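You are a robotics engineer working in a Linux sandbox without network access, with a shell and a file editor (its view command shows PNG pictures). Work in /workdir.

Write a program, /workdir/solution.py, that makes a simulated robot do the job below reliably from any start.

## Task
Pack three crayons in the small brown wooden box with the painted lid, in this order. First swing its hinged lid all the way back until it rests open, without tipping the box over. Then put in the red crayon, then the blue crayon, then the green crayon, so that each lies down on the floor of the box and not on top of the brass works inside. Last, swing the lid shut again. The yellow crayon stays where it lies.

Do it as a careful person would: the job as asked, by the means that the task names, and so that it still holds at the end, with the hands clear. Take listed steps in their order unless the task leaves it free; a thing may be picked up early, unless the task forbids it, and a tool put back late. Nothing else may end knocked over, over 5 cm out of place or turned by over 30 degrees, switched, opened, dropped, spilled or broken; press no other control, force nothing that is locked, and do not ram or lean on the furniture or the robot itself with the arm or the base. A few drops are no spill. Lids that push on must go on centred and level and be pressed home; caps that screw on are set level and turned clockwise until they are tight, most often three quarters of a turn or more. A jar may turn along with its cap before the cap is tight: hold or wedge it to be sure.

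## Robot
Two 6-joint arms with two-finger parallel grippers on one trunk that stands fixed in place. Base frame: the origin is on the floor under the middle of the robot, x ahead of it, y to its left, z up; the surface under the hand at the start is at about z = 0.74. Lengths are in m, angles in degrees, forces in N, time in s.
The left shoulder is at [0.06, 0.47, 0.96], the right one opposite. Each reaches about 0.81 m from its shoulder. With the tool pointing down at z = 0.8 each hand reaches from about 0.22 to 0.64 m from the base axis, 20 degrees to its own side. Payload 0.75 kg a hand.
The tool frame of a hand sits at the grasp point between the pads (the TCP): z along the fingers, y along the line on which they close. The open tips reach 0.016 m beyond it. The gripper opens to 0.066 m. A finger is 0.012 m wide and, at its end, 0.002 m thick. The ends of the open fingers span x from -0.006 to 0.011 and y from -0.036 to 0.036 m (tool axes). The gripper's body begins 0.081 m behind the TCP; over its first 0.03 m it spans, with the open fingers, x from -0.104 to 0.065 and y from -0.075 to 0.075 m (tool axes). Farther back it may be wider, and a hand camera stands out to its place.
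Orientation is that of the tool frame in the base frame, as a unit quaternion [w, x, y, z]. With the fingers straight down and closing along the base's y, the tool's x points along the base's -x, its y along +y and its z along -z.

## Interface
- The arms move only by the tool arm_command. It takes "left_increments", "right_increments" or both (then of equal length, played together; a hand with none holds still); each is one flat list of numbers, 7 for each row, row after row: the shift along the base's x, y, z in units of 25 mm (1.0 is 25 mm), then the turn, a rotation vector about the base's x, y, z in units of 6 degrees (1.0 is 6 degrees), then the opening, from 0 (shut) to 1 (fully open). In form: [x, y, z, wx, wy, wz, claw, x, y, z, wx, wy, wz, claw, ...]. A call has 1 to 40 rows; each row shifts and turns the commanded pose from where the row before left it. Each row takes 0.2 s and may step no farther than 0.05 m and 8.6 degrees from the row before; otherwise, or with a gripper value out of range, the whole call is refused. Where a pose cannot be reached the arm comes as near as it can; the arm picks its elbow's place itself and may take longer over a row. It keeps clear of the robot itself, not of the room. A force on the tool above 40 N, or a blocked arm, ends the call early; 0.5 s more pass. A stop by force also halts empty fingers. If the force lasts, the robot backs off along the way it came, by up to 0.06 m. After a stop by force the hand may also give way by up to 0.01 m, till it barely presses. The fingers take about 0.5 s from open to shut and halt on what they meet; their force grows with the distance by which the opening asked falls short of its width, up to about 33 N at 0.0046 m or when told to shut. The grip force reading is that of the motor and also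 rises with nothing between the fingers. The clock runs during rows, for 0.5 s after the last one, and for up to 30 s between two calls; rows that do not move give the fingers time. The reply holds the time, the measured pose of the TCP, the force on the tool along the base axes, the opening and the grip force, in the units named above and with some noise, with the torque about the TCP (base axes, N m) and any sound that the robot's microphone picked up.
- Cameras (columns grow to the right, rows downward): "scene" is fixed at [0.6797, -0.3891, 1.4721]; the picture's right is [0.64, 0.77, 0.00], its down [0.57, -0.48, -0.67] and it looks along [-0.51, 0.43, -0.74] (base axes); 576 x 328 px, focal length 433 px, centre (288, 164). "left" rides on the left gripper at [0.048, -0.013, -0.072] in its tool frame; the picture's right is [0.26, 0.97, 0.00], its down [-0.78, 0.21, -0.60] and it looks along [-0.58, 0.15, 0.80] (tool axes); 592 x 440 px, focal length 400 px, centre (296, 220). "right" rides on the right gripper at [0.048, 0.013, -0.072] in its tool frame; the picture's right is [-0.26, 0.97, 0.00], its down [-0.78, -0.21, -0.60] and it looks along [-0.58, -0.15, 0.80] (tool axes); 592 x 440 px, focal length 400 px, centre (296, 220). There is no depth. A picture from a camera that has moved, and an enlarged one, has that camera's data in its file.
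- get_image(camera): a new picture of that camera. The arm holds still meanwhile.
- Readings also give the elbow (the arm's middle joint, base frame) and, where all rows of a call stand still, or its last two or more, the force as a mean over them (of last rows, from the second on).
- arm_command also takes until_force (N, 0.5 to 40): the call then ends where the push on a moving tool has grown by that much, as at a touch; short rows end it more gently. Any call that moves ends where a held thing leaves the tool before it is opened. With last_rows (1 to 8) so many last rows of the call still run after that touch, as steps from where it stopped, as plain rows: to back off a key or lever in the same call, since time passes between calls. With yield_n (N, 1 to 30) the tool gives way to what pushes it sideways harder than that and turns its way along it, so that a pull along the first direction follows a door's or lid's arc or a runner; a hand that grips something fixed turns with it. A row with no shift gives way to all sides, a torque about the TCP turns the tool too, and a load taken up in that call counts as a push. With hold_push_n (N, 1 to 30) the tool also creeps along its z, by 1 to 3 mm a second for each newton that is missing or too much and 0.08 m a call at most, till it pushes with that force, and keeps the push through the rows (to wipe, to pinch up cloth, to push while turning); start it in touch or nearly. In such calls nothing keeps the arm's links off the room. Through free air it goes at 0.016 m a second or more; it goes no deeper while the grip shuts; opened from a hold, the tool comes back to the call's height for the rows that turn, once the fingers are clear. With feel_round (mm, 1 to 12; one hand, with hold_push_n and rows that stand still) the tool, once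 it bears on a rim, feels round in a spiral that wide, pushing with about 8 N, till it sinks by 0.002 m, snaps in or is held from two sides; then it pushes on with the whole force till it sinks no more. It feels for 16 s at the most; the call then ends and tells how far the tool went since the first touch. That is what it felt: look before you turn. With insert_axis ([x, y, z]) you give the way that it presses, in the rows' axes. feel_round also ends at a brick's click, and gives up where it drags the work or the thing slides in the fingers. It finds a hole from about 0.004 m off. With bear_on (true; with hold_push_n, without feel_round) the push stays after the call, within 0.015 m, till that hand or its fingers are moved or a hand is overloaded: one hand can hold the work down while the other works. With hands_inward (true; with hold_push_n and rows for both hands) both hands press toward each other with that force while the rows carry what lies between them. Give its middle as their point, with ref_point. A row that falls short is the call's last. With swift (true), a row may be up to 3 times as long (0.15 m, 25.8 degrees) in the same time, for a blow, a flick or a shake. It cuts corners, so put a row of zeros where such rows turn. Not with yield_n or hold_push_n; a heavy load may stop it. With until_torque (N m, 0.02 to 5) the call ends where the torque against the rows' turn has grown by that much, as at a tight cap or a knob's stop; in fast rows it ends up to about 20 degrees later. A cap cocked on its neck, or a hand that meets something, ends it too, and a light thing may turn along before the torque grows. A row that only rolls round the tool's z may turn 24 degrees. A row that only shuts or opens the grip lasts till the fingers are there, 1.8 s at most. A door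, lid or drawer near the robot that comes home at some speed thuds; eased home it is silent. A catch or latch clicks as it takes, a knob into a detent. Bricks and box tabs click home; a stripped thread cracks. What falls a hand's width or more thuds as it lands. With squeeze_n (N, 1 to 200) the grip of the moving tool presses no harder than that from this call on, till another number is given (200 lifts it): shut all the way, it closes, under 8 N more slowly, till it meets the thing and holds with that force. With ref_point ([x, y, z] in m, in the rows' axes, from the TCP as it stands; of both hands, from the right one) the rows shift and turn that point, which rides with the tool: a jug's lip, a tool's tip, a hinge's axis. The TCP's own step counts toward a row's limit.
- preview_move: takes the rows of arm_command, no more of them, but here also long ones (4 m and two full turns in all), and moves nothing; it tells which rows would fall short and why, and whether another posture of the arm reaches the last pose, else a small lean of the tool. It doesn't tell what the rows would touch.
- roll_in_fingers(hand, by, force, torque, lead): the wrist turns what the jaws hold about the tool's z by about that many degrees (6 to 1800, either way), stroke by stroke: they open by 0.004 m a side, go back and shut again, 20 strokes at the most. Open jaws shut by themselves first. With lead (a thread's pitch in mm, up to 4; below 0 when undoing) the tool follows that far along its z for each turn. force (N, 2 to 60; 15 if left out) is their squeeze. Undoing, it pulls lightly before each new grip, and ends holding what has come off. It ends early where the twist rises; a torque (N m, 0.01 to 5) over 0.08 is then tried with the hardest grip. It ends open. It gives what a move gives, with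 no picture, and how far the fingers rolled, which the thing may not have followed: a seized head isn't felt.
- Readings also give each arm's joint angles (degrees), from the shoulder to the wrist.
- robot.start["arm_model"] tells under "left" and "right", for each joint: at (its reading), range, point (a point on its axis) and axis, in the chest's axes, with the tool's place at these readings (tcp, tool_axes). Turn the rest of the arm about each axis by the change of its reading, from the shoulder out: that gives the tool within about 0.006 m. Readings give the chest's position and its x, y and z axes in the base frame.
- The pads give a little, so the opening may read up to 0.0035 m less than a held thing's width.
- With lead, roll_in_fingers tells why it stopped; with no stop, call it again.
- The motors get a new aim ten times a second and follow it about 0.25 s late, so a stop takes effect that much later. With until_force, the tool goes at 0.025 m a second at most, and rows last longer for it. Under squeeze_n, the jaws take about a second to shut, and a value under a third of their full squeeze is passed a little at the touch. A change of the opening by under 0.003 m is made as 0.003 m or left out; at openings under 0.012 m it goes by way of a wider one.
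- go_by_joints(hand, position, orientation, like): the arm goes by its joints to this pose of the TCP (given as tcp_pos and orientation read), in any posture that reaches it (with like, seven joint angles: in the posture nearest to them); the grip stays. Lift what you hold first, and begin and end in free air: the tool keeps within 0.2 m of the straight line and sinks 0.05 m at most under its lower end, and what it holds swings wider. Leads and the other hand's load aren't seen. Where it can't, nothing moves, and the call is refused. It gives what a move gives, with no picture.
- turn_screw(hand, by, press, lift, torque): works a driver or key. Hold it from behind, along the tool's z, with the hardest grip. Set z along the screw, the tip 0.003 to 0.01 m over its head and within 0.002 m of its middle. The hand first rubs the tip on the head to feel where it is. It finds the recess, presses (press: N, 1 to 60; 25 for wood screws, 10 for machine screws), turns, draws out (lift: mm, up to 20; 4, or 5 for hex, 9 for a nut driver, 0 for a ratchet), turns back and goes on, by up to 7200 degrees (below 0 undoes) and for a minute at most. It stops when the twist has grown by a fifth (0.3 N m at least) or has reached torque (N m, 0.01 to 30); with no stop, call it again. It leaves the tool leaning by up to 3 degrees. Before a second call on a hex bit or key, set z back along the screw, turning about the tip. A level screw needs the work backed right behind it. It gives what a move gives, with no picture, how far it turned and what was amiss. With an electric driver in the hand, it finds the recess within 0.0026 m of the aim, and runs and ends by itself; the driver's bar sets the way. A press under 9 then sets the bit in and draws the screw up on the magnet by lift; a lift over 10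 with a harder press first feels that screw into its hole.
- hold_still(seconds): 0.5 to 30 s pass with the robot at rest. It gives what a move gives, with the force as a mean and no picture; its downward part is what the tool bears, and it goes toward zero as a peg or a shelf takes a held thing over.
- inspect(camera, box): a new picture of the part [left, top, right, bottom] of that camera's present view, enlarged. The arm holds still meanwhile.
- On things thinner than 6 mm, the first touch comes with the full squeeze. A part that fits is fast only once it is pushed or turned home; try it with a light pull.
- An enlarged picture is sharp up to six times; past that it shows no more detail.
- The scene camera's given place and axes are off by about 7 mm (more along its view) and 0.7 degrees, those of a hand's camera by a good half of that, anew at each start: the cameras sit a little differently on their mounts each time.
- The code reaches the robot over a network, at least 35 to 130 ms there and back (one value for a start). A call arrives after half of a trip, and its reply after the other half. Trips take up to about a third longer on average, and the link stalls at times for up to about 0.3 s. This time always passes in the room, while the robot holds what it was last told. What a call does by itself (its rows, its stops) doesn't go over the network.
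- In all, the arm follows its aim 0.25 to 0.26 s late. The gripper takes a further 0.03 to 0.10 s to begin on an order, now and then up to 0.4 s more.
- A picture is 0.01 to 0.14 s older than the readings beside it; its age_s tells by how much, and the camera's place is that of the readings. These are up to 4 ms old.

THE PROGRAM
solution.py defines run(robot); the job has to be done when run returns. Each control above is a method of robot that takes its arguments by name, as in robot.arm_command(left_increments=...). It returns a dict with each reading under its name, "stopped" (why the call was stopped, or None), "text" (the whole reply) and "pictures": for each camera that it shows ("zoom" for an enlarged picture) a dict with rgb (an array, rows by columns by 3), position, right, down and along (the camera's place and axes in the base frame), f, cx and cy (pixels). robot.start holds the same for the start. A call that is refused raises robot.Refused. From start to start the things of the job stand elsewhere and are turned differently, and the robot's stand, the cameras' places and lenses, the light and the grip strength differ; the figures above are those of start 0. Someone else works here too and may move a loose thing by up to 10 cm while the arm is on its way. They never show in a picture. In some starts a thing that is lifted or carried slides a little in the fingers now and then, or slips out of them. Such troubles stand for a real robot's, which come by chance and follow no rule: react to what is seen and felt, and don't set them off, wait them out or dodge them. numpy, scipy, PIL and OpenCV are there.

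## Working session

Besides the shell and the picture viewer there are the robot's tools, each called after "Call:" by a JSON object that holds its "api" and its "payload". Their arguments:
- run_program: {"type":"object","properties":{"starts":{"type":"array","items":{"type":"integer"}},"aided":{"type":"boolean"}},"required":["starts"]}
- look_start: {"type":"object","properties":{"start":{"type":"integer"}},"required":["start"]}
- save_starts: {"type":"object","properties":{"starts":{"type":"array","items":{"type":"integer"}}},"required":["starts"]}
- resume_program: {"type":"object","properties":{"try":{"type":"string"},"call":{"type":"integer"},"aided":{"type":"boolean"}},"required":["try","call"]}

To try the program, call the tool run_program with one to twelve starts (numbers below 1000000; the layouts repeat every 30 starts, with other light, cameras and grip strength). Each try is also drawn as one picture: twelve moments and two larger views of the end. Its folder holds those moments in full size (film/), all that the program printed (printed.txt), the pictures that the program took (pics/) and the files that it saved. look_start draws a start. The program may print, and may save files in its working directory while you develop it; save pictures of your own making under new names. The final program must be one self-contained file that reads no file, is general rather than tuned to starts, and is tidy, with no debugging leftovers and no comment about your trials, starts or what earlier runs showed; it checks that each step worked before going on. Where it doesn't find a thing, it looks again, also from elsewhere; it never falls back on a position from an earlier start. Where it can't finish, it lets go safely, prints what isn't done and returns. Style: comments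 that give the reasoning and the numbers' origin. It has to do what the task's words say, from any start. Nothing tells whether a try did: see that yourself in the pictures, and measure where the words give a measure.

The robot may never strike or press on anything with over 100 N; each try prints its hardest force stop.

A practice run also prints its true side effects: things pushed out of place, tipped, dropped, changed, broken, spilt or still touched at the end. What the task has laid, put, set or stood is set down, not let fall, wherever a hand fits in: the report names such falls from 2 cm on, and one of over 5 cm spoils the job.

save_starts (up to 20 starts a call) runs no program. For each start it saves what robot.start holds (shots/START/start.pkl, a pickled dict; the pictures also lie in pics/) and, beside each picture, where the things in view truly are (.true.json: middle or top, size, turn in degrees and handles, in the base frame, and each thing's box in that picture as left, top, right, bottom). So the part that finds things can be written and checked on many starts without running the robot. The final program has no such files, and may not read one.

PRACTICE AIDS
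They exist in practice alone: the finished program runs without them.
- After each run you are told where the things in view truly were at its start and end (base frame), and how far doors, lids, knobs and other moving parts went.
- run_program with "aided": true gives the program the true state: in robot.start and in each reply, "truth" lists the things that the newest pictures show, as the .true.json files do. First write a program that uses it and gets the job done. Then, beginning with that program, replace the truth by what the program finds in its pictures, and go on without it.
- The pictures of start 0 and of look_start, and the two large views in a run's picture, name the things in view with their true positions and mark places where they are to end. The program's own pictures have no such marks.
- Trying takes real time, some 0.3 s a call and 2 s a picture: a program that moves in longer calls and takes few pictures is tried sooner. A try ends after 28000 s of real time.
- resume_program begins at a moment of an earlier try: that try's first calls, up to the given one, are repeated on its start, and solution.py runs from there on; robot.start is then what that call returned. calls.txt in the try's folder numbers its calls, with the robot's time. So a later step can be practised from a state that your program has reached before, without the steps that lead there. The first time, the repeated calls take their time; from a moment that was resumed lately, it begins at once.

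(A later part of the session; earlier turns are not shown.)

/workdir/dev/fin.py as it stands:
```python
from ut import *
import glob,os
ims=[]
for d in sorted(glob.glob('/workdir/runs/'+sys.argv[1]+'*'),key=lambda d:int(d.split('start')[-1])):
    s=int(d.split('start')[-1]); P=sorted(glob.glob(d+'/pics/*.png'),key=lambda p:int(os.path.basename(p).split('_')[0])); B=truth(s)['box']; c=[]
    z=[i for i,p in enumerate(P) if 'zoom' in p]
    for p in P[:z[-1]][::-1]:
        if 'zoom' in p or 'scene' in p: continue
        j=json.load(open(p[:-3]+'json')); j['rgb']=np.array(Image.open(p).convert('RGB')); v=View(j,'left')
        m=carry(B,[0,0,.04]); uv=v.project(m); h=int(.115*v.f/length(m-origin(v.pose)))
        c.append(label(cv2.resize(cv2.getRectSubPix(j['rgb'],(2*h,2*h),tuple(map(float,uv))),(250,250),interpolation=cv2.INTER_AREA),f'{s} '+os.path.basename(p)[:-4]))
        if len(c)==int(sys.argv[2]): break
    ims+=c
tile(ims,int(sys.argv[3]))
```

Call:
{"api": "run_program", "payload": {"starts": [11040,11041,11042,11043,11044,11045,11046,11047,11048,11049]}}

```text
start 11040: the program ran to its end; ended at 542 s after 182 calls; force stops 0; side effects: none; picture: runs/057_start11040/film.png
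truly, at the start (base frame, m): music box lid middle [0.454, 0.03, 0.816], turned to -0.0 degrees (shut 0.0, open 100.0); wax crayon middle [0.328, -0.197, 0.745], turned 22.0 degrees; music box middle [0.455, 0.031, 0.775], turned -37.0 degrees; wax crayon middle [0.321, 0.222, 0.745], turned 128.0 degrees; wax crayon middle [0.278, 0.091, 0.745], turned -180.0 degrees; sewing run button middle [0.505, -0.21, 0.93], slid to -0.0 (shut 0.0, open 0.003); presser foot middle [0.571, -0.164, 0.858], slid to 0.0003 (shut 0.0, open 0.016); music box crank middle [0.542, -0.013, 0.769], turned to -0.0 degrees (shut 0.0, open 360.0); wax crayon middle [0.33, 0.32, 0.745], turned 90.0 degrees; wool ball middle [0.483, 0.324, 0.764], turned 91.0 degrees; sewing machine middle [0.552, -0.315, 0.876], turned -90.0 degrees; wool ball middle [0.482, 0.418, 0.767], turned 90.0 degrees
truly, at the end (base frame, m): music box lid middle [0.454, 0.031, 0.816], turned to -0.0 degrees (shut 0.0, open 100.0); wax crayon middle [0.401, 0.072, 0.765], turned 142.0 degrees; music box middle [0.455, 0.032, 0.775], turned -38.0 degrees; wax crayon middle [0.478, 0.065, 0.765], turned 51.0 degrees; wax crayon middle [0.428, 0.0, 0.765], turned 52.0 degrees; stitch dial middle [0.485, -0.465, 0.9], turned to 0.0 degrees (shut 0.0, open 180.0); bobbin winder middle [0.56, -0.44, 1.014], slid to 0.0 (shut 0.0, open 0.02); sewing hand wheel middle [0.56, -0.534, 0.945], turned to 0.0 degrees (shut 0.0, open 360.0); sewing machine middle [0.552, -0.315, 0.876], turned -90.0 degrees; wax crayon middle [0.33, 0.32, 0.745], turned 90.0 degrees; sewing machine switch middle [0.456, -0.465, 0.77], turned to -10.0 degrees (shut -10.0, open 10.0); wool ball middle [0.482, 0.418, 0.767], turned 90.0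 degrees; wool ball middle [0.483, 0.324, 0.764], turned 91.0 degrees; cotton reel middle [0.39, -0.6, 0.762], turned 90.0 degrees; cotton patch middle [0.37, 0.6, 0.74], its own corners [[0.27, 0.7, 0.74], [0.27, 0.5, 0.74], [0.47, 0.5, 0.74], [0.47, 0.7, 0.74]], 100% lying open; cotton reel middle [0.44, -0.6, 0.762], turned 90.0 degrees
truly, parts that move: music box lid turns from 0 (shut) to 100 (open) degrees: -0 at the start, -0 to 100 on the way, -0 at the end; sewing run button slides from 0 (shut) to 3 (open) mm: -0 at the start, -0 to -0 on the way, -0 at the end; presser foot slides from 0 (shut) to 16 (open) mm: 0.3 at the start, 0.3 to 0.3 on the way, 0.3 at the end; music box crank turns from 0 (shut) to 360 (open) degrees: -0 at the start, -0 to -0 on the way, -0 at the end; winder cone turns from 0 (shut) to 360 (open) degrees: 0 at the start, 0 to 0 on the way, 0 at the end; sewing machine switch turns from -10 (shut) to 10 (open) degrees: -10 at the start, -10 to -10 on the way, -10 at the end; wool winder crank turns from 0 (shut) to 360 (open) degrees: 0 at the start, 0 to 0 on the way, 0 at the end; stitch dial turns from 0 (shut) to 180 (open) degrees: 0 at the start, 0 to 0 on the way, 0 at the end
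Done: find the box
Done: open the lid
Done: pack the red crayon
Done: pack the blue crayon
Done: pack the green crayon
Done: shut the lid

start 11041: the program ran to its end; ended at 618 s after 204 calls; force stops 0; side effects: none; picture: runs/057_start11041/film.png
truly, at the start (base frame, m): music box lid middle [0.522, -0.011, 0.816], turned to -0.0 degrees (shut 0.0, open 100.0); wax crayon middle [0.275, -0.161, 0.745], turned -21.0 degrees; music box middle [0.522, -0.012, 0.775], turned 171.0 degrees; wax crayon middle [0.342, 0.138, 0.745], turned -107.0 degrees; wax crayon middle [0.382, -0.08, 0.745], turned 162.0 degrees; sewing run button middle [0.555, -0.26, 0.93], slid to -0.0 (shut 0.0, open 0.003); music box crank middle [0.424, -0.014, 0.769], turned to -0.0 degrees (shut 0.0, open 360.0); wax crayon middle [0.38, 0.27, 0.745], turned 90.0 degrees; presser foot middle [0.621, -0.214, 0.858], slid to 0.0003 (shut 0.0, open 0.016); wool ball middle [0.533, 0.274, 0.764], turned 91.0 degrees; sewing machine middle [0.602, -0.365, 0.876], turned -90.0 degrees; bobbin winder middle [0.61, -0.49, 1.014], slid to 0.0 (shut 0.0, open 0.02)
truly, at the end (base frame, m): music box lid middle [0.523, -0.017, 0.816], turned to -0.0 degrees (shut 0.0, open 100.0); wax crayon middle [0.458, -0.007, 0.765], turned -8.0 degrees; music box middle [0.523, -0.018, 0.775], turned 172.0 degrees; wax crayon middle [0.519, -0.06, 0.765], turned 81.0 degrees; stitch dial middle [0.535, -0.515, 0.9], turned to 0.0 degrees (shut 0.0, open 180.0); bobbin winder middle [0.61, -0.49, 1.014], slid to 0.0 (shut 0.0, open 0.02); sewing run button middle [0.555, -0.26, 0.93], slid to -0.0 (shut 0.0, open 0.003); sewing hand wheel middle [0.61, -0.584, 0.945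], turned to 0.0 degrees (shut 0.0, open 360.0); sewing machine middle [0.602, -0.365, 0.876], turned -90.0 degrees; sewing machine switch middle [0.506, -0.515, 0.77], turned to -10.0 degrees (shut -10.0, open 10.0); sewing needle bar middle [0.604, -0.255, 0.875], slid to 0.0004 (shut 0.0, open 0.022); cotton reel middle [0.44, -0.65, 0.762], turned 90.0 degrees; cotton reel middle [0.49, -0.65, 0.762], turned 90.0 degrees; presser foot middle [0.621, -0.214, 0.858], slid to 0.0003 (shut 0.0, open 0.016)
truly, parts that move: music box lid turns from 0 (shut) to 100 (open) degrees: -0 at the start, -0 to 100 on the way, -0 at the end; sewing run button slides from 0 (shut) to 3 (open) mm: -0 at the start, -0 to -0 on the way, -0 at the end; music box crank turns from 0 (shut) to 360 (open) degrees: -0 at the start, -0 to -0 on the way, -0 at the end; presser foot slides from 0 (shut) to 16 (open) mm: 0.3 at the start, 0.3 to 0.3 on the way, 0.3 at the end; bobbin winder slides from 0 (shut) to 20 (open) mm: 0 at the start, 0 to 0 on the way, 0 at the end; stitch dial turns from 0 (shut) to 180 (open) degrees: 0 at the start, 0 to 0 on the way, 0 at the end; wool winder crank turns from 0 (shut) to 360 (open) degrees: 0 at the start, 0 to 0 on the way, 0 at the end; sewing hand wheel turns from 0 (shut) to 360 (open) degrees: 0 at the start, 0 to 0 on the way, 0 at the end
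Done: find the box
Done: open the lid
Done: pack the red crayon
Done: pack the blue crayon
Setback: the green crayon has slid in the fingers
Done: pack the green crayon
Done: shut the lid

start 11042: the program ran to its end; ended at 516 s after 176 calls; force stops 0; side effects: none; picture: runs/057_start11042/film.png
truly, at the start (base frame, m): music box lid middle [0.425, -0.006, 0.816], turned to -0.0 degrees (shut 0.0, open 100.0); wax crayon middle [0.322, -0.229, 0.745], turned 45.0 degrees; music box middle [0.426, -0.006, 0.775], turned -77.0 degrees; wax crayon middle [0.299, 0.152, 0.745], turned -78.0 degrees; wax crayon middle [0.319, -0.09, 0.745], turned 159.0 degrees; sewing run button middle [0.505, -0.31, 0.93], slid to -0.0 (shut 0.0, open 0.003); presser foot middle [0.571, -0.264, 0.858], slid to 0.0003 (shut 0.0, open 0.016); music box crank middle [0.466, -0.095, 0.769], turned to -0.0 degrees (shut 0.0, open 360.0); sewing machine middle [0.552, -0.415, 0.876], turned -90.0 degrees; wax crayon middle [0.33, 0.22, 0.745], turned 90.0 degrees; wool ball middle [0.483, 0.224, 0.764], turned 91.0 degrees; wool ball middle [0.482, 0.318, 0.767], turned 90.0 degrees
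truly, at the end (base frame, m): music box lid middle [0.425, -0.005, 0.816], turned to -0.0 degrees (shut 0.0, open 100.0); wax crayon middle [0.409, 0.059, 0.765], turned 103.0 degrees; music box middle [0.426, -0.005, 0.775], turned -77.0 degrees; wax crayon middle [0.385, -0.01, 0.765], turned 14.0 degrees; wax crayon middle [0.465, 0.005, 0.765], turned 12.0 degrees; sewing run button middle [0.505, -0.31, 0.93], slid to -0.0 (shut 0.0, open 0.003); bobbin winder middle [0.56, -0.54, 1.014], slid to 0.0 (shut 0.0, open 0.02); stitch dial middle [0.485, -0.565, 0.9], turned to 0.0 degrees (shut 0.0, open 180.0); sewing machine middle [0.552, -0.415, 0.876], turned -90.0 degrees; cotton patch middle [0.37, 0.5, 0.74], its own corners [[0.27, 0.6, 0.74], [0.27, 0.4, 0.74], [0.47, 0.4, 0.74], [0.47, 0.6, 0.74]], 100% lying open; sewing machine switch middle [0.456, -0.565, 0.77], turned to -10.0 degrees (shut -10.0, open 10.0); presser foot middle [0.571, -0.264, 0.858], slid to 0.0003 (shut 0.0, open 0.016); wool ball middle [0.482, 0.318, 0.767], turned 90.0 degrees; wax crayon middle [0.33, 0.22, 0.745], turned 90.0 degrees; wool winder crank middle [0.578, 0.355, 0.795], turned to 0.0 degrees (shut 0.0, open 360.0); wool ball middle [0.483, 0.224, 0.764], turned 91.0 degrees
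truly, parts that move: music box lid turns from 0 (shut) to 100 (open) degrees: -0 at the start, -0 to 100 on the way, -0 at the end; sewing run button slides from 0 (shut) to 3 (open) mm: -0 at the start, -0 to -0 on the way, -0 at the end; presser foot slides from 0 (shut) to 16 (open) mm: 0.3 at the start, 0.3 to 0.3 on the way, 0.3 at the end; music box crank turns from 0 (shut) to 360 (open) degrees: -0 at the start, -0.1 to 0.1 on the way, 0.1 at the end; wool winder crank turns from 0 (shut) to 360 (open) degrees: 0 at the start, 0 to 0 on the way, 0 at the end; lantern crank turns from 0 (shut) to 360 (open) degrees: -0 at the start, -0 to -0 on the way, -0 at the end; winder cone turns from 0 (shut) to 360 (open) degrees: 0 at the start, 0 to 0 on the way, 0 at the end; bobbin winder slides from 0 (shut) to 20 (open) mm: 0 at the start, 0 to 0 on the way, 0 at the end
Done: find the box
Done: open the lid
Done: pack the red crayon
Done: pack the blue crayon
Done: pack the green crayon
Done: shut the lid

start 11043: the program ran to its end; ended at 630 s after 219 calls; force stops 0; side effects: none; picture: runs/057_start11043/film.png
truly, at the start (base frame, m): music box lid middle [0.644, 0.166, 0.816], turned to -0.0 degrees (shut 0.0, open 100.0); wax crayon middle [0.522, -0.209, 0.745], turned -145.0 degrees; music box middle [0.644, 0.168, 0.775], turned -5.0 degrees; wax crayon middle [0.343, 0.101, 0.745], turned 32.0 degrees; wax crayon middle [0.455, -0.066, 0.745], turned -73.0 degrees; wax crayon middle [0.29, 0.177, 0.745], turned 135.0 degrees; wool ball middle [0.396, 0.288, 0.764], turned 136.0 degrees; wool ball middle [0.328, 0.353, 0.767], turned 135.0 degrees; winder cone middle [0.445, 0.445, 0.825], turned to 0.0 degrees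 (shut 0.0, open 360.0); wool winder crank middle [0.37, 0.448, 0.795], turned to 0.0 degrees (shut 0.0, open 360.0)
truly, at the end (base frame, m): music box lid middle [0.645, 0.169, 0.816], turned to -0.0 degrees (shut 0.0, open 100.0); wax crayon middle [0.579, 0.177, 0.765], turned 172.0 degrees; music box middle [0.645, 0.17, 0.775], turned -8.0 degrees; wax crayon middle [0.647, 0.21, 0.765], turned 80.0 degrees; winder cone middle [0.445, 0.445, 0.825], turned to 0.0 degrees (shut 0.0, open 360.0); wool winder crank middle [0.37, 0.448, 0.795], turned to 0.0 degrees (shut 0.0, open 360.0); wool ball middle [0.328, 0.353, 0.767], turned 135.0 degrees; wind-up lantern middle [0.269, 0.622, 0.855], turned -45.0 degrees; lantern switch middle [0.31, 0.581, 0.79], turned to -10.0 degrees (shut -10.0, open 10.0); wool ball middle [0.396, 0.288, 0.764], turned 136.0 degrees; lantern crank middle [0.219, 0.572, 0.769], turned to -0.0 degrees (shut 0.0, open 360.0); wool winder middle [0.484, 0.407, 0.765], turned -45.0 degrees; cotton patch middle [0.12, 0.403, 0.74], its own corners [[-0.021, 0.403, 0.74], [0.12, 0.262, 0.74], [0.262, 0.403, 0.74], [0.12, 0.544, 0.74]], 100% lying open; wax crayon middle [0.29, 0.177, 0.745], turned 135.0 degrees
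truly, parts that move: music box lid turns from 0 (shut) to 100 (open) degrees: -0 at the start, -0 to 100 on the way, -0 at the end; winder cone turns from 0 (shut) to 360 (open) degrees: 0 at the start, 0 to 0 on the way, 0 at the end; wool winder crank turns from 0 (shut) to 360 (open) degrees: 0 at the start, 0 to 0 on the way, 0 at the end; lantern switch turns from -10 (shut) to 10 (open) degrees: -10 at the start, -10 to -10 on the way, -10 at the end; lantern crank turns from 0 (shut) to 360 (open) degrees: -0 at the start, -0 to -0 on the way, -0 at the end; music box crank turns from 0 (shut) to 360 (open) degrees: -0 at the start, -0.1 to -0 on the way, -0.1 at the end; presser foot slides from 0 (shut) to 16 (open) mm: 0.3 at the start, 0.3 to 0.3 on the way, 0.3 at the end; sewing run button slides from 0 (shut) to 3 (open) mm: -0 at the start, -0 to -0 on the way, -0 at the end
Done: find the box
Done: open the lid
Done: pack the red crayon
Done: pack the blue crayon
Done: pack the green crayon
Done: shut the lid

start 11044: the program ran to its end; ended at 526 s after 179 calls; force stops 0; side effects: none; picture: runs/057_start11044/film.png
truly, at the start (base frame, m): music box lid middle [0.447, 0.082, 0.816], turned to -0.0 degrees (shut 0.0, open 100.0); wax crayon middle [0.398, -0.167, 0.745], turned 112.0 degrees; music box middle [0.447, 0.083, 0.775], turned 3.0 degrees; wax crayon middle [0.314, 0.154, 0.745], turned -17.0 degrees; wax crayon middle [0.381, -0.013, 0.745], turned -67.0 degrees; sewing run button middle [0.555, -0.26, 0.93], slid to -0.0 (shut 0.0, open 0.003); sewing needle bar middle [0.604, -0.255, 0.875], slid to 0.0004 (shut 0.0, open 0.022); presser foot middle [0.621, -0.214, 0.858], slid to 0.0003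 (shut 0.0, open 0.016); wax crayon middle [0.38, 0.27, 0.745], turned 90.0 degrees; music box crank middle [0.542, 0.105, 0.769], turned to -0.0 degrees (shut 0.0, open 360.0); wool ball middle [0.533, 0.274, 0.764], turned 91.0 degrees; sewing machine middle [0.602, -0.365, 0.876], turned -90.0 degrees; wool ball middle [0.532, 0.368, 0.767], turned 90.0 degrees
truly, at the end (base frame, m): music box lid middle [0.448, 0.083, 0.816], turned to -0.0 degrees (shut 0.0, open 100.0); wax crayon middle [0.381, 0.082, 0.765], turned -179.0 degrees; music box middle [0.448, 0.085, 0.775], turned 1.0 degrees; wax crayon middle [0.447, 0.126, 0.765], turned 92.0 degrees; stitch dial middle [0.535, -0.515, 0.9], turned to 0.0 degrees (shut 0.0, open 180.0); wax crayon middle [0.38, 0.27, 0.745], turned 90.0 degrees; sewing hand wheel middle [0.61, -0.584, 0.945], turned to 0.0 degrees (shut 0.0, open 360.0); sewing machine middle [0.602, -0.365, 0.876], turned -90.0 degrees; cotton patch middle [0.42, 0.55, 0.74], its own corners [[0.32, 0.65, 0.74], [0.32, 0.45, 0.74], [0.52, 0.45, 0.74], [0.52, 0.65, 0.74]], 100% lying open; sewing machine switch middle [0.506, -0.515, 0.77], turned to -10.0 degrees (shut -10.0, open 10.0); wool ball middle [0.532, 0.368, 0.767], turned 90.0 degrees; wool ball middle [0.533, 0.274, 0.764], turned 91.0 degrees; cotton reel middle [0.44, -0.65, 0.762], turned 90.0 degrees; wool winder crank middle [0.628, 0.405, 0.795], turned to 0.0 degrees (shut 0.0, open 360.0)
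truly, parts that move: music box lid turns from 0 (shut) to 100 (open) degrees: -0 at the start, -0 to 100 on the way, -0 at the end; sewing run button slides from 0 (shut) to 3 (open) mm: -0 at the start, -0 to -0 on the way, -0 at the end; sewing needle bar slides from 0 (shut) to 22 (open) mm: 0.4 at the start, 0.4 to 0.4 on the way, 0.4 at the end; presser foot slides from 0 (shut) to 16 (open) mm: 0.3 at the start, 0.3 to 0.3 on the way, 0.3 at the end; music box crank turns from 0 (shut) to 360 (open) degrees: -0 at the start, -0 to -0 on the way, -0 at the end; wool winder crank turns from 0 (shut) to 360 (open) degrees: 0 at the start, 0 to 0 on the way, 0 at the end; sewing machine switch turns from -10 (shut) to 10 (open) degrees: -10 at the start, -10 to -10 on the way, -10 at the end; stitch dial turns from 0 (shut) to 180 (open) degrees: 0 at the start, 0 to 0 on the way, 0 at the end
Done: find the box
Done: open the lid
Done: pack the red crayon
Done: pack the blue crayon
Done: pack the green crayon
Done: shut the lid

start 11045: the program ran to its end; ended at 597 s after 200 calls; force stops 0; side effects: none; picture: runs/057_start11045/film.png
truly, at the start (base frame, m): music box lid middle [0.486, 0.069, 0.816], turned to -0.0 degrees (shut 0.0, open 100.0); wax crayon middle [0.359, -0.199, 0.745], turned 155.0 degrees; music box middle [0.486, 0.068, 0.775], turned -157.0 degrees; wax crayon middle [0.327, 0.205, 0.745], turned -9.0 degrees; wax crayon middle [0.313, 0.119, 0.745], turned -66.0 degrees; music box crank middle [0.405, 0.013, 0.769], turned to -0.0 degrees (shut 0.0, open 360.0); sewing run button middle [0.555, -0.26, 0.93], slid to -0.0 (shut 0.0, open 0.003); sewing needle bar middle [0.604, -0.255, 0.875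], slid to 0.0004 (shut 0.0, open 0.022); presser foot middle [0.621, -0.214, 0.858], slid to 0.0003 (shut 0.0, open 0.016); wax crayon middle [0.38, 0.27, 0.745], turned 90.0 degrees; wool ball middle [0.533, 0.274, 0.764], turned 91.0 degrees; sewing machine middle [0.602, -0.365, 0.876], turned -90.0 degrees
truly, at the end (base frame, m): music box lid middle [0.486, 0.07, 0.816], turned to -0.0 degrees (shut 0.0, open 100.0); wax crayon middle [0.547, 0.098, 0.765], turned 24.0 degrees; music box middle [0.486, 0.069, 0.775], turned -156.0 degrees; wax crayon middle [0.504, 0.032, 0.765], turned -66.0 degrees; wax crayon middle [0.469, 0.107, 0.765], turned 114.0 degrees; stitch dial middle [0.535, -0.515, 0.9], turned to 0.0 degrees (shut 0.0, open 180.0); bobbin winder middle [0.61, -0.49, 1.014], slid to 0.0 (shut 0.0, open 0.02); sewing run button middle [0.555, -0.26, 0.93], slid to -0.0 (shut 0.0, open 0.003); sewing hand wheel middle [0.61, -0.584, 0.945], turned to 0.0 degrees (shut 0.0, open 360.0); sewing machine middle [0.602, -0.365, 0.876], turned -90.0 degrees; wax crayon middle [0.38, 0.27, 0.745], turned 90.0 degrees; sewing machine switch middle [0.506, -0.515, 0.77], turned to -10.0 degrees (shut -10.0, open 10.0); sewing needle bar middle [0.604, -0.255, 0.875], slid to 0.0004 (shut 0.0, open 0.022); cotton reel middle [0.44, -0.65, 0.762], turned 90.0 degrees; cotton reel middle [0.49, -0.65, 0.762], turned 90.0 degrees; presser foot middle [0.621, -0.214, 0.858], slid to 0.0003 (shut 0.0, open 0.016)
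truly, parts that move: music box lid turns from 0 (shut) to 100 (open) degrees: -0 at the start, -0 to 100 on the way, -0 at the end; music box crank turns from 0 (shut) to 360 (open) degrees: -0 at the start, -0 to -0 on the way, -0 at the end; sewing run button slides from 0 (shut) to 3 (open) mm: -0 at the start, -0 to -0 on the way, -0 at the end; sewing needle bar slides from 0 (shut) to 22 (open) mm: 0.4 at the start, 0.4 to 0.4 on the way, 0.4 at the end; presser foot slides from 0 (shut) to 16 (open) mm: 0.3 at the start, 0.3 to 0.3 on the way, 0.3 at the end; wool winder crank turns from 0 (shut) to 360 (open) degrees: 0 at the start, 0 to 0 on the way, 0 at the end; stitch dial turns from 0 (shut) to 180 (open) degrees: 0 at the start, 0 to 0 on the way, 0 at the end; bobbin winder slides from 0 (shut) to 20 (open) mm: 0 at the start, 0 to 0 on the way, 0 at the end
Done: find the box
Done: open the lid
Done: pack the red crayon
Done: pack the blue crayon
Done: pack the green crayon
Done: shut the lid

start 11046: the program ran to its end; ended at 602 s after 200 calls; force stops 0; side effects: none; picture: runs/057_start11046/film.png
truly, at the start (base frame, m): music box lid middle [0.505, -0.005, 0.816], turned to -0.0 degrees (shut 0.0, open 100.0); wax crayon middle [0.291, -0.102, 0.745], turned 46.0 degrees; music box middle [0.505, -0.004, 0.775], turned 5.0 degrees; wax crayon middle [0.331, 0.094, 0.745], turned -167.0 degrees; wax crayon middle [0.414, 0.146, 0.745], turned -43.0 degrees; wax crayon middle [0.38, 0.27, 0.745], turned 90.0 degrees; wool ball middle [0.533, 0.274, 0.764], turned 91.0 degrees; sewing run button middle [0.555, -0.26, 0.93], slid to -0.0 (shut 0.0, open 0.003); wool ball middle [0.532, 0.368, 0.767], turned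 90.0 degrees; music box crank middle [0.599, 0.022, 0.769], turned to -0.0 degrees (shut 0.0, open 360.0); winder cone middle [0.68, 0.35, 0.825], turned to 0.0 degrees (shut 0.0, open 360.0); wool winder crank middle [0.628, 0.405, 0.795], turned to 0.0 degrees (shut 0.0, open 360.0); sewing needle bar middle [0.604, -0.255, 0.875], slid to 0.0004 (shut 0.0, open 0.022); presser foot middle [0.621, -0.214, 0.858], slid to 0.0003 (shut 0.0, open 0.016); wool winder middle [0.68, 0.295, 0.765], turned -90.0 degrees
truly, at the end (base frame, m): music box lid middle [0.506, -0.003, 0.816], turned to -0.0 degrees (shut 0.0, open 100.0); wax crayon middle [0.439, -0.004, 0.765], turned -176.0 degrees; music box middle [0.506, -0.001, 0.775], turned 4.0 degrees; wax crayon middle [0.504, -0.043, 0.765], turned 94.0 degrees; wax crayon middle [0.501, 0.04, 0.765], turned 93.0 degrees; stitch dial middle [0.535, -0.515, 0.9], turned to 0.0 degrees (shut 0.0, open 180.0); bobbin winder middle [0.61, -0.49, 1.014], slid to 0.0 (shut 0.0, open 0.02); sewing run button middle [0.555, -0.26, 0.93], slid to -0.0 (shut 0.0, open 0.003); sewing hand wheel middle [0.61, -0.584, 0.945], turned to 0.0 degrees (shut 0.0, open 360.0); sewing machine middle [0.602, -0.365, 0.876], turned -90.0 degrees; sewing machine switch middle [0.506, -0.515, 0.77], turned to -10.0 degrees (shut -10.0, open 10.0); sewing needle bar middle [0.604, -0.255, 0.875], slid to 0.0004 (shut 0.0, open 0.022); cotton reel middle [0.44, -0.65, 0.762], turned 90.0 degrees; cotton reel middle [0.49, -0.65, 0.762], turned 90.0 degrees
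truly, parts that move: music box lid turns from 0 (shut) to 100 (open) degrees: -0 at the start, -0 to 100 on the way, -0 at the end; sewing run button slides from 0 (shut) to 3 (open) mm: -0 at the start, -0 to -0 on the way, -0 at the end; music box crank turns from 0 (shut) to 360 (open) degrees: -0 at the start, -0.1 to -0 on the way, -0.1 at the end; winder cone turns from 0 (shut) to 360 (open) degrees: 0 at the start, 0 to 0 on the way, 0 at the end; wool winder crank turns from 0 (shut) to 360 (open) degrees: 0 at the start, 0 to 0 on the way, 0 at the end; sewing needle bar slides from 0 (shut) to 22 (open) mm: 0.4 at the start, 0.4 to 0.4 on the way, 0.4 at the end; presser foot slides from 0 (shut) to 16 (open) mm: 0.3 at the start, 0.3 to 0.3 on the way, 0.3 at the end; stitch dial turns from 0 (shut) to 180 (open) degrees: 0 at the start, 0 to 0 on the way, 0 at the end
Done: find the box
Done: open the lid
Done: pack the red crayon
Done: pack the blue crayon
Done: pack the green crayon
Done: shut the lid

start 11047: the program ran to its end; ended at 613 s after 197 calls; force stops 0; side effects: none; picture: runs/057_start11047/film.png
truly, at the start (base frame, m): music box lid middle [0.53, 0.019, 0.816], turned to -0.0 degrees (shut 0.0, open 100.0); wax crayon middle [0.245, -0.082, 0.745], turned -24.0 degrees; music box middle [0.53, 0.018, 0.775], turned 177.0 degrees; wax crayon middle [0.33, 0.116, 0.745], turned -106.0 degrees; wax crayon middle [0.247, 0.016, 0.745], turned -79.0 degrees; sewing run button middle [0.505, -0.21, 0.93], slid to -0.0 (shut 0.0, open 0.003); wax crayon middle [0.33, 0.32, 0.745], turned 90.0 degrees; music box crank middle [0.433, 0.006, 0.769], turned to -0.0 degrees (shut 0.0, open 360.0); presser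 foot middle [0.571, -0.164, 0.858], slid to 0.0003 (shut 0.0, open 0.016); wool ball middle [0.483, 0.324, 0.764], turned 91.0 degrees; sewing machine middle [0.552, -0.315, 0.876], turned -90.0 degrees; wool ball middle [0.482, 0.418, 0.767], turned 90.0 degrees; bobbin winder middle [0.56, -0.44, 1.014], slid to 0.0 (shut 0.0, open 0.02); stitch dial middle [0.485, -0.465, 0.9], turned to 0.0 degrees (shut 0.0, open 180.0)
truly, at the end (base frame, m): music box lid middle [0.529, 0.016, 0.816], turned to -0.0 degrees (shut 0.0, open 100.0); wax crayon middle [0.463, 0.021, 0.765], turned -3.0 degrees; music box middle [0.529, 0.015, 0.775], turned 176.0 degrees; wax crayon middle [0.524, -0.025, 0.765], turned 87.0 degrees; stitch dial middle [0.485, -0.465, 0.9], turned to 0.0 degrees (shut 0.0, open 180.0); bobbin winder middle [0.56, -0.44, 1.014], slid to 0.0 (shut 0.0, open 0.02); sewing hand wheel middle [0.56, -0.534, 0.945], turned to 0.0 degrees (shut 0.0, open 360.0); sewing machine middle [0.552, -0.315, 0.876], turned -90.0 degrees; sewing machine switch middle [0.456, -0.465, 0.77], turned to -10.0 degrees (shut -10.0, open 10.0); cotton reel middle [0.39, -0.6, 0.762], turned 90.0 degrees; sewing needle bar middle [0.554, -0.205, 0.875], slid to 0.0004 (shut 0.0, open 0.022); cotton reel middle [0.44, -0.6, 0.762], turned 90.0 degrees; cotton reel middle [0.49, -0.6, 0.762], turned 90.0 degrees; presser foot middle [0.571, -0.164, 0.858], slid to 0.0003 (shut 0.0, open 0.016); cotton reel middle [0.54, -0.6, 0.762], turned 90.0 degrees
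truly, parts that move: music box lid turns from 0 (shut) to 100 (open) degrees: -0 at the start, -0 to 100 on the way, -0 at the end; sewing run button slides from 0 (shut) to 3 (open) mm: -0 at the start, -0 to -0 on the way, -0 at the end; music box crank turns from 0 (shut) to 360 (open) degrees: -0 at the start, -0 to -0 on the way, -0 at the end; presser foot slides from 0 (shut) to 16 (open) mm: 0.3 at the start, 0.3 to 0.3 on the way, 0.3 at the end; bobbin winder slides from 0 (shut) to 20 (open) mm: 0 at the start, 0 to 0 on the way, 0 at the end; stitch dial turns from 0 (shut) to 180 (open) degrees: 0 at the start, 0 to 0 on the way, 0 at the end; winder cone turns from 0 (shut) to 360 (open) degrees: 0 at the start, 0 to 0 on the way, 0 at the end; wool winder crank turns from 0 (shut) to 360 (open) degrees: 0 at the start, 0 to 0 on the way, 0 at the end
Done: find the box
Done: open the lid
Done: pack the red crayon
Done: pack the blue crayon
Done: pack the green crayon
Done: shut the lid

start 11048: the program ran to its end; ended at 520 s after 177 calls; force stops 0; side effects: none; picture: runs/057_start11048/film.png
truly, at the start (base frame, m): music box lid middle [0.455, 0.063, 0.816], turned to -0.0 degrees (shut 0.0, open 100.0); wax crayon middle [0.304, -0.067, 0.745], turned 130.0 degrees; music box middle [0.456, 0.064, 0.775], turned -30.0 degrees; wax crayon middle [0.28, 0.244, 0.745], turned 71.0 degrees; wax crayon middle [0.247, 0.175, 0.745], turned 83.0 degrees; presser foot middle [0.521, -0.164, 0.858], slid to 0.0003 (shut 0.0, open 0.016); wool ball middle [0.433, 0.324, 0.764], turned 91.0 degrees; wax crayon middle [0.28, 0.32, 0.745], turned 90.0 degrees; music box crank middle [0.548, 0.031, 0.769], turned to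 -0.0 degrees (shut 0.0, open 360.0); wool ball middle [0.432, 0.418, 0.767], turned 90.0 degrees; winder cone middle [0.58, 0.4, 0.825], turned to 0.0 degrees (shut 0.0, open 360.0); sewing machine middle [0.502, -0.315, 0.876], turned -90.0 degrees; wool winder crank middle [0.528, 0.455, 0.795], turned to 0.0 degrees (shut 0.0, open 360.0); wool winder middle [0.58, 0.345, 0.765], turned -90.0 degrees; wool ball middle [0.68, 0.049, 0.767], turned 90.0 degrees
truly, at the end (base frame, m): music box lid middle [0.457, 0.063, 0.816], turned to -0.0 degrees (shut 0.0, open 100.0); wax crayon middle [0.399, 0.097, 0.765], turned 149.0 degrees; music box middle [0.458, 0.064, 0.775], turned -31.0 degrees; wax crayon middle [0.478, 0.101, 0.765], turned 59.0 degrees; bobbin winder middle [0.51, -0.44, 1.014], slid to 0.0 (shut 0.0, open 0.02); stitch dial middle [0.435, -0.465, 0.9], turned to 0.0 degrees (shut 0.0, open 180.0); sewing hand wheel middle [0.51, -0.534, 0.945], turned to 0.0 degrees (shut 0.0, open 360.0); sewing machine middle [0.502, -0.315, 0.876], turned -90.0 degrees; sewing machine switch middle [0.406, -0.465, 0.77], turned to -10.0 degrees (shut -10.0, open 10.0); wool ball middle [0.432, 0.418, 0.767], turned 90.0 degrees; wax crayon middle [0.28, 0.32, 0.745], turned 90.0 degrees; wool ball middle [0.433, 0.324, 0.764], turned 91.0 degrees; sewing needle bar middle [0.504, -0.205, 0.875], slid to 0.0004 (shut 0.0, open 0.022); wool winder crank middle [0.528, 0.455, 0.795], turned to 0.0 degrees (shut 0.0, open 360.0); cotton reel middle [0.34, -0.6, 0.762], turned 90.0 degrees; cotton reel middle [0.39, -0.6, 0.762], turned 90.0 degrees
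truly, parts that move: music box lid turns from 0 (shut) to 100 (open) degrees: -0 at the start, -0 to 100 on the way, -0 at the end; presser foot slides from 0 (shut) to 16 (open) mm: 0.3 at the start, 0.3 to 0.3 on the way, 0.3 at the end; music box crank turns from 0 (shut) to 360 (open) degrees: -0 at the start, -0 to -0 on the way, -0 at the end; winder cone turns from 0 (shut) to 360 (open) degrees: 0 at the start, 0 to 0 on the way, 0 at the end; wool winder crank turns from 0 (shut) to 360 (open) degrees: 0 at the start, 0 to 0 on the way, 0 at the end; lantern switch turns from -10 (shut) to 10 (open) degrees: -10 at the start, -10 to -10 on the way, -10 at the end; lantern crank turns from 0 (shut) to 360 (open) degrees: -0 at the start, -0 to -0 on the way, -0 at the end; bobbin winder slides from 0 (shut) to 20 (open) mm: 0 at the start, 0 to 0 on the way, 0 at the end
Done: find the box
Done: open the lid
Done: pack the red crayon
Done: pack the blue crayon
Done: pack the green crayon
Done: shut the lid

start 11049: the program ran to its end; ended at 642 s after 211 calls; force stops 0; side effects: none; picture: runs/057_start11049/film.png
truly, at the start (base frame, m): music box lid middle [0.586, -0.017, 0.816], turned to -0.0 degrees (shut 0.0, open 100.0); wax crayon middle [0.246, -0.242, 0.745], turned 123.0 degrees; music box middle [0.587, -0.018, 0.775], turned -122.0 degrees; wax crayon middle [0.349, 0.162, 0.745], turned 36.0 degrees; wax crayon middle [0.297, 0.039, 0.745], turned -33.0 degrees; sewing run button middle [0.505, -0.31, 0.93], slid to -0.0 (shut 0.0, open 0.003); presser foot middle [0.571, -0.264, 0.858], slid to 0.0003 (shut 0.0, open 0.016); wax crayon middle [0.33, 0.22, 0.745], turned 90.0 degrees; music box crank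 middle [0.552, -0.109, 0.769], turned to -0.0 degrees (shut 0.0, open 360.0); wool ball middle [0.483, 0.224, 0.764], turned 91.0 degrees; sewing machine middle [0.552, -0.415, 0.876], turned -90.0 degrees; wool ball middle [0.482, 0.318, 0.767], turned 90.0 degrees
truly, at the end (base frame, m): music box lid middle [0.587, -0.018, 0.816], turned to -0.0 degrees (shut 0.0, open 100.0); wax crayon middle [0.554, -0.076, 0.765], turned 60.0 degrees; music box middle [0.588, -0.019, 0.775], turned -120.0 degrees; wax crayon middle [0.623, -0.043, 0.765], turned 150.0 degrees; sewing run button middle [0.505, -0.31, 0.93], slid to -0.0 (shut 0.0, open 0.003); bobbin winder middle [0.56, -0.54, 1.014], slid to 0.0 (shut 0.0, open 0.02); stitch dial middle [0.485, -0.565, 0.9], turned to 0.0 degrees (shut 0.0, open 180.0); sewing machine middle [0.552, -0.415, 0.876], turned -90.0 degrees; sewing hand wheel middle [0.56, -0.634, 0.945], turned to 0.0 degrees (shut 0.0, open 360.0); sewing machine switch middle [0.456, -0.565, 0.77], turned to -10.0 degrees (shut -10.0, open 10.0); presser foot middle [0.571, -0.264, 0.858], slid to 0.0003 (shut 0.0, open 0.016); wax crayon middle [0.33, 0.22, 0.745], turned 90.0 degrees; wool ball middle [0.483, 0.224, 0.764], turned 91.0 degrees; cotton reel middle [0.39, -0.7, 0.762], turned 90.0 degrees
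truly, parts that move: music box lid turns from 0 (shut) to 100 (open) degrees: -0 at the start, -0 to 100 on the way, -0 at the end; sewing run button slides from 0 (shut) to 3 (open) mm: -0 at the start, -0 to -0 on the way, -0 at the end; presser foot slides from 0 (shut) to 16 (open) mm: 0.3 at the start, 0.3 to 0.3 on the way, 0.3 at the end; music box crank turns from 0 (shut) to 360 (open) degrees: -0 at the start, -0.1 to -0 on the way, -0.1 at the end; wool winder crank turns from 0 (shut) to 360 (open) degrees: 0 at the start, 0 to 0 on the way, 0 at the end; winder cone turns from 0 (shut) to 360 (open) degrees: 0 at the start, 0 to 0 on the way, 0 at the end; stitch dial turns from 0 (shut) to 180 (open) degrees: 0 at the start, 0 to 0 on the way, 0 at the end; lantern crank turns from 0 (shut) to 360 (open) degrees: -0 at the start, -0 to -0 on the way, -0 at the end
Done: find the box
Done: open the lid
Done: pack the red crayon
Done: pack the blue crayon
Done: pack the green crayon
Done: shut the lid
```

```bash
cd /workdir/dev; OMP_NUM_THREADS=1 python fin.py 057 2 4; cp /workdir/tmp/a.png /workdir/tmp/fin057.png; cat ../runs/057_*/printed.txt | sort | uniq -c; echo; cat ../runs/055_*/printed.txt ../runs/056_*/printed.txt | sort | uniq -c
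```

```text
     10 Done: find the box
     10 Done: open the lid
     10 Done: pack the blue crayon
     10 Done: pack the green crayon
     10 Done: pack the red crayon
     10 Done: shut the lid
      1 Setback: the green crayon has slid in the fingers

     20 Done: find the box
     20 Done: open the lid
     20 Done: pack the blue crayon
     20 Done: pack the green crayon
     20 Done: pack the red crayon
     20 Done: shut the lid
      1 Setback: the green crayon has slid in the fingers
```

View /workdir/tmp/fin057.png

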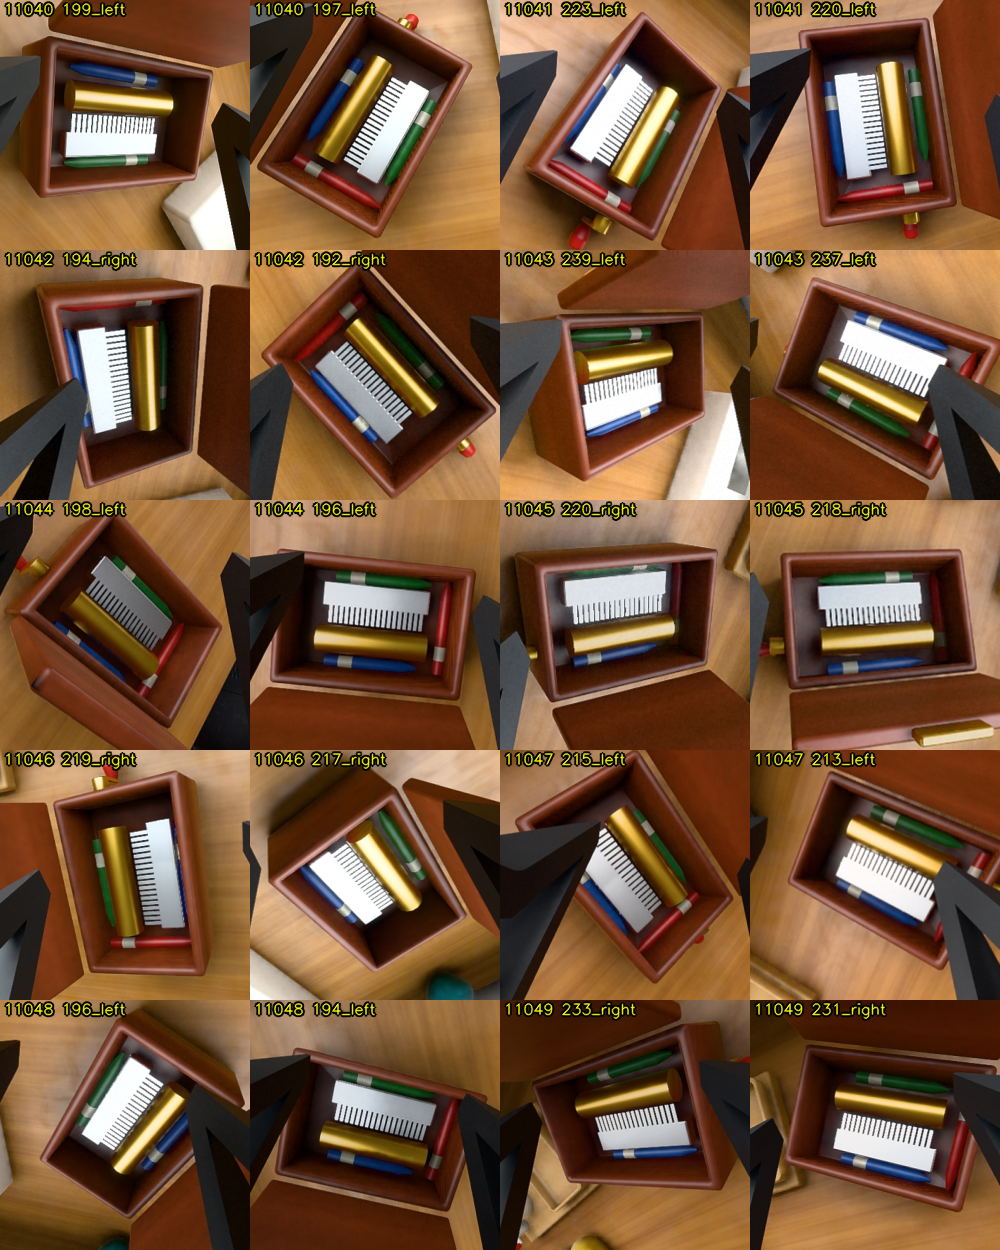

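View /workdir/runs/057_start11041/film.png

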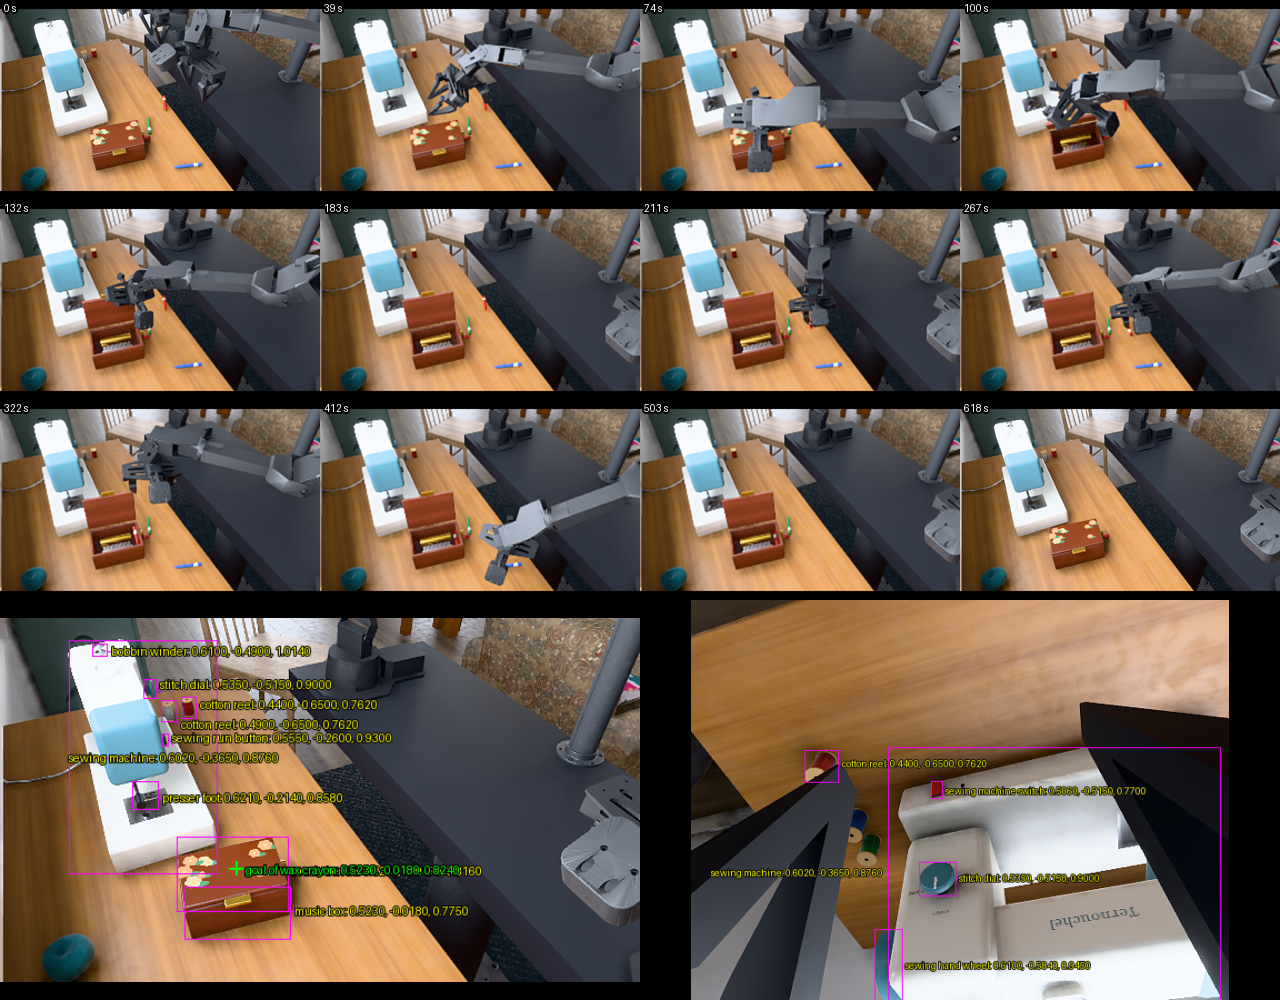

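```bash
cd /workdir; md5sum solution.py; python -m py_compile solution.py && echo compiles; grep -nE "^\s*(import|from) " solution.py; grep -nEi "\bopen\(|truth|pickle|imwrite|\.save\(|time\.sleep|debug|todo|earlier run|trial|start [0-9]+" solution.py; sed -n 1,45p solution.py; tail -60 solution.py
```

```text
72221f582fcd77d84e22aa4efab2b6cb  solution.py
compiles
15:import contextlib
16:import copy
17:import itertools
19:import cv2
20:import numpy as np
21:from scipy import ndimage
22:from scipy.spatial.transform import Rotation
1703:            trial = self.belief.copy()
1704:            trial.reset("box", place, BOX_GUESS)
1706:                trial.reset("lid", angle, [8 * DEG])
1708:            shares = [(trial if view.camera == "scene" else trial.copy()).see_box(view, 0.63)
1710:            return sum(shares) * (score > 0.3), trial
1725:            trial, merit = self.belief.copy(), 0.0
1726:            trial.loosen("box", nudge * np.array([MM, MM, 0.6 * DEG]))
1727:            trial.loosen("lid", [0.3 * nudge * DEG])
1729:                trial.reset("lid", angle, [5 * DEG])
1731:                trial.reset("box", place, BOX_GUESS)
1734:                    trial.arm_moved(view.camera, view.q)
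1735:                share = trial.see_box(view)
1736:                if not share or abs(trial.lid() - LID_OPEN / 2) > LID_OPEN / 2 + 4 * DEG:
1738:                view.pose = trial.camera(view)
1739:                merit += (share + 0.25 * metal_score(view, trial.box(), trial.lid())) / len(views)
1740:            return merit, trial, place
"""Pack the red, blue and green crayons into the music box, and shut it again.

Box and crayons are first searched for by colour, then measured by fitting their edges. The same
fits calibrate the cameras and the arms' joints, whose readings alone are degrees off. Each pose
of a hand is planned against reach and against everything that stands near.

The lid is raised by its tab and then pushed back. The works leave four narrow strips of floor
free; each crayon is slid into one of them aslant, till its point rests on the floor, and is let
go there. At either end of the box it must then be pressed down past the barrel with a fingertip.

Every step is a loop of looking and acting that ends only when new pictures show the step done,
so a slip or a thing that someone has moved is mended by the next round.
"""

import contextlib
import copy
import itertools

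import cv2
import numpy as np
from scipy import ndimage
from scipy.spatial.transform import Rotation

DEG = np.pi / 180
MM = 1e-3
EX, EY, EZ = np.eye(3)
HANDS = ("left", "right")


# ---------------------------------------------------------------------------
# Poses (4 x 4 matrices; all of these also take stacks of them)
# ---------------------------------------------------------------------------

def unit(v):
    v = np.asarray(v, float)
    return v / (np.linalg.norm(v, axis=-1, keepdims=True) + 1e-12)


def length(v):
    return np.linalg.norm(v, axis=-1)


def shift(v):
    v = np.asarray(v, float)
    pose = np.tile(np.eye(4), v.shape[:-1] + (1, 1))
        arm, tip, tools, reached = self.bring_finger(slot, PRESS_WAY, PRESS_SPAN)
        way = PRESS_WAY.copy()
        arm.move(tools(way[2]), 2 * MM, touching=True)
        for _ in range(3):
            miss = reached()[0] - PRESS_WAY[2, 0]
            if abs(miss) < 1.2 * MM:
                break
            way[:, 0] -= 0.8 * miss
            arm.move(tools(way[1:3]), 2 * MM, touching=True)
        start, (inset, top) = arm.tool(), reached()
        height, inward = top, self.belief.box()[:3, :3] @ SLOTS[slot][1]
        # The last newtons come slowly, or the friction of the yielding joints would add up to the 40 N stop.
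        for forces in [PRESS_FORCE * (1 - np.linspace(1, 0, 40) ** 3)] + [[PRESS_FORCE] * 25] * 40:
            lean = np.clip(0.1 + 0.07 * (inset - PRESS_WAY[2, 0]) / MM, -0.05, 0.2)
            arm.bear_down(shift((height - top) * EZ) @ start, tip, np.outer(forces, -EZ - lean * inward))
            before, (inset, height) = height, reached()
            if inset > 2.5 * MM or forces[0] and before - height < 0.25 * MM:
                break
        self.flush = -np.inf   # if it still hangs, it has to be set straight first
        arm.move(tools(PRESS_WAY[0]))

    # -- all of it ----------------------------------------------------------

    def persist(self, attempt, *arguments):
        """Repeat an attempt until it reports that its step is done."""
        setbacks = 0
        for _ in range(18):
            try:
                if attempt(*arguments):
                    return True
            except (Setback, self.robot.Refused, np.linalg.LinAlgError) as why:
                print("Setback:", why)
                self.back_out()
                setbacks += 1
                if setbacks >= 3 and self.held is None:
                    self.doubt([*HANDS, "scene"])
                    setbacks = 0
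        return False

    def withdraw(self):
        if self.held is not None:
            self.lay_down(self.taken_from)
        self.park()
        return True

    def do(self):
        """Do the steps in their order; gives those that are left undone."""
        steps = [("find the box", self.get_ready), ("open the lid", self.swing_lid, LID_OPEN),
                 *((f"pack the {colour} crayon", self.pack, colour) for colour in COLOURS[:3]),
                 ("shut the lid", self.swing_lid, 0.0)]
        while steps and self.persist(*steps[0][1:]):
            print("Done:", steps.pop(0)[0])
        self.persist(self.withdraw)
        return [step[0] for step in steps]


def run(robot):
    undone = Job(robot).do()
    if undone:
        print("Not done:", ", ".join(undone))
```

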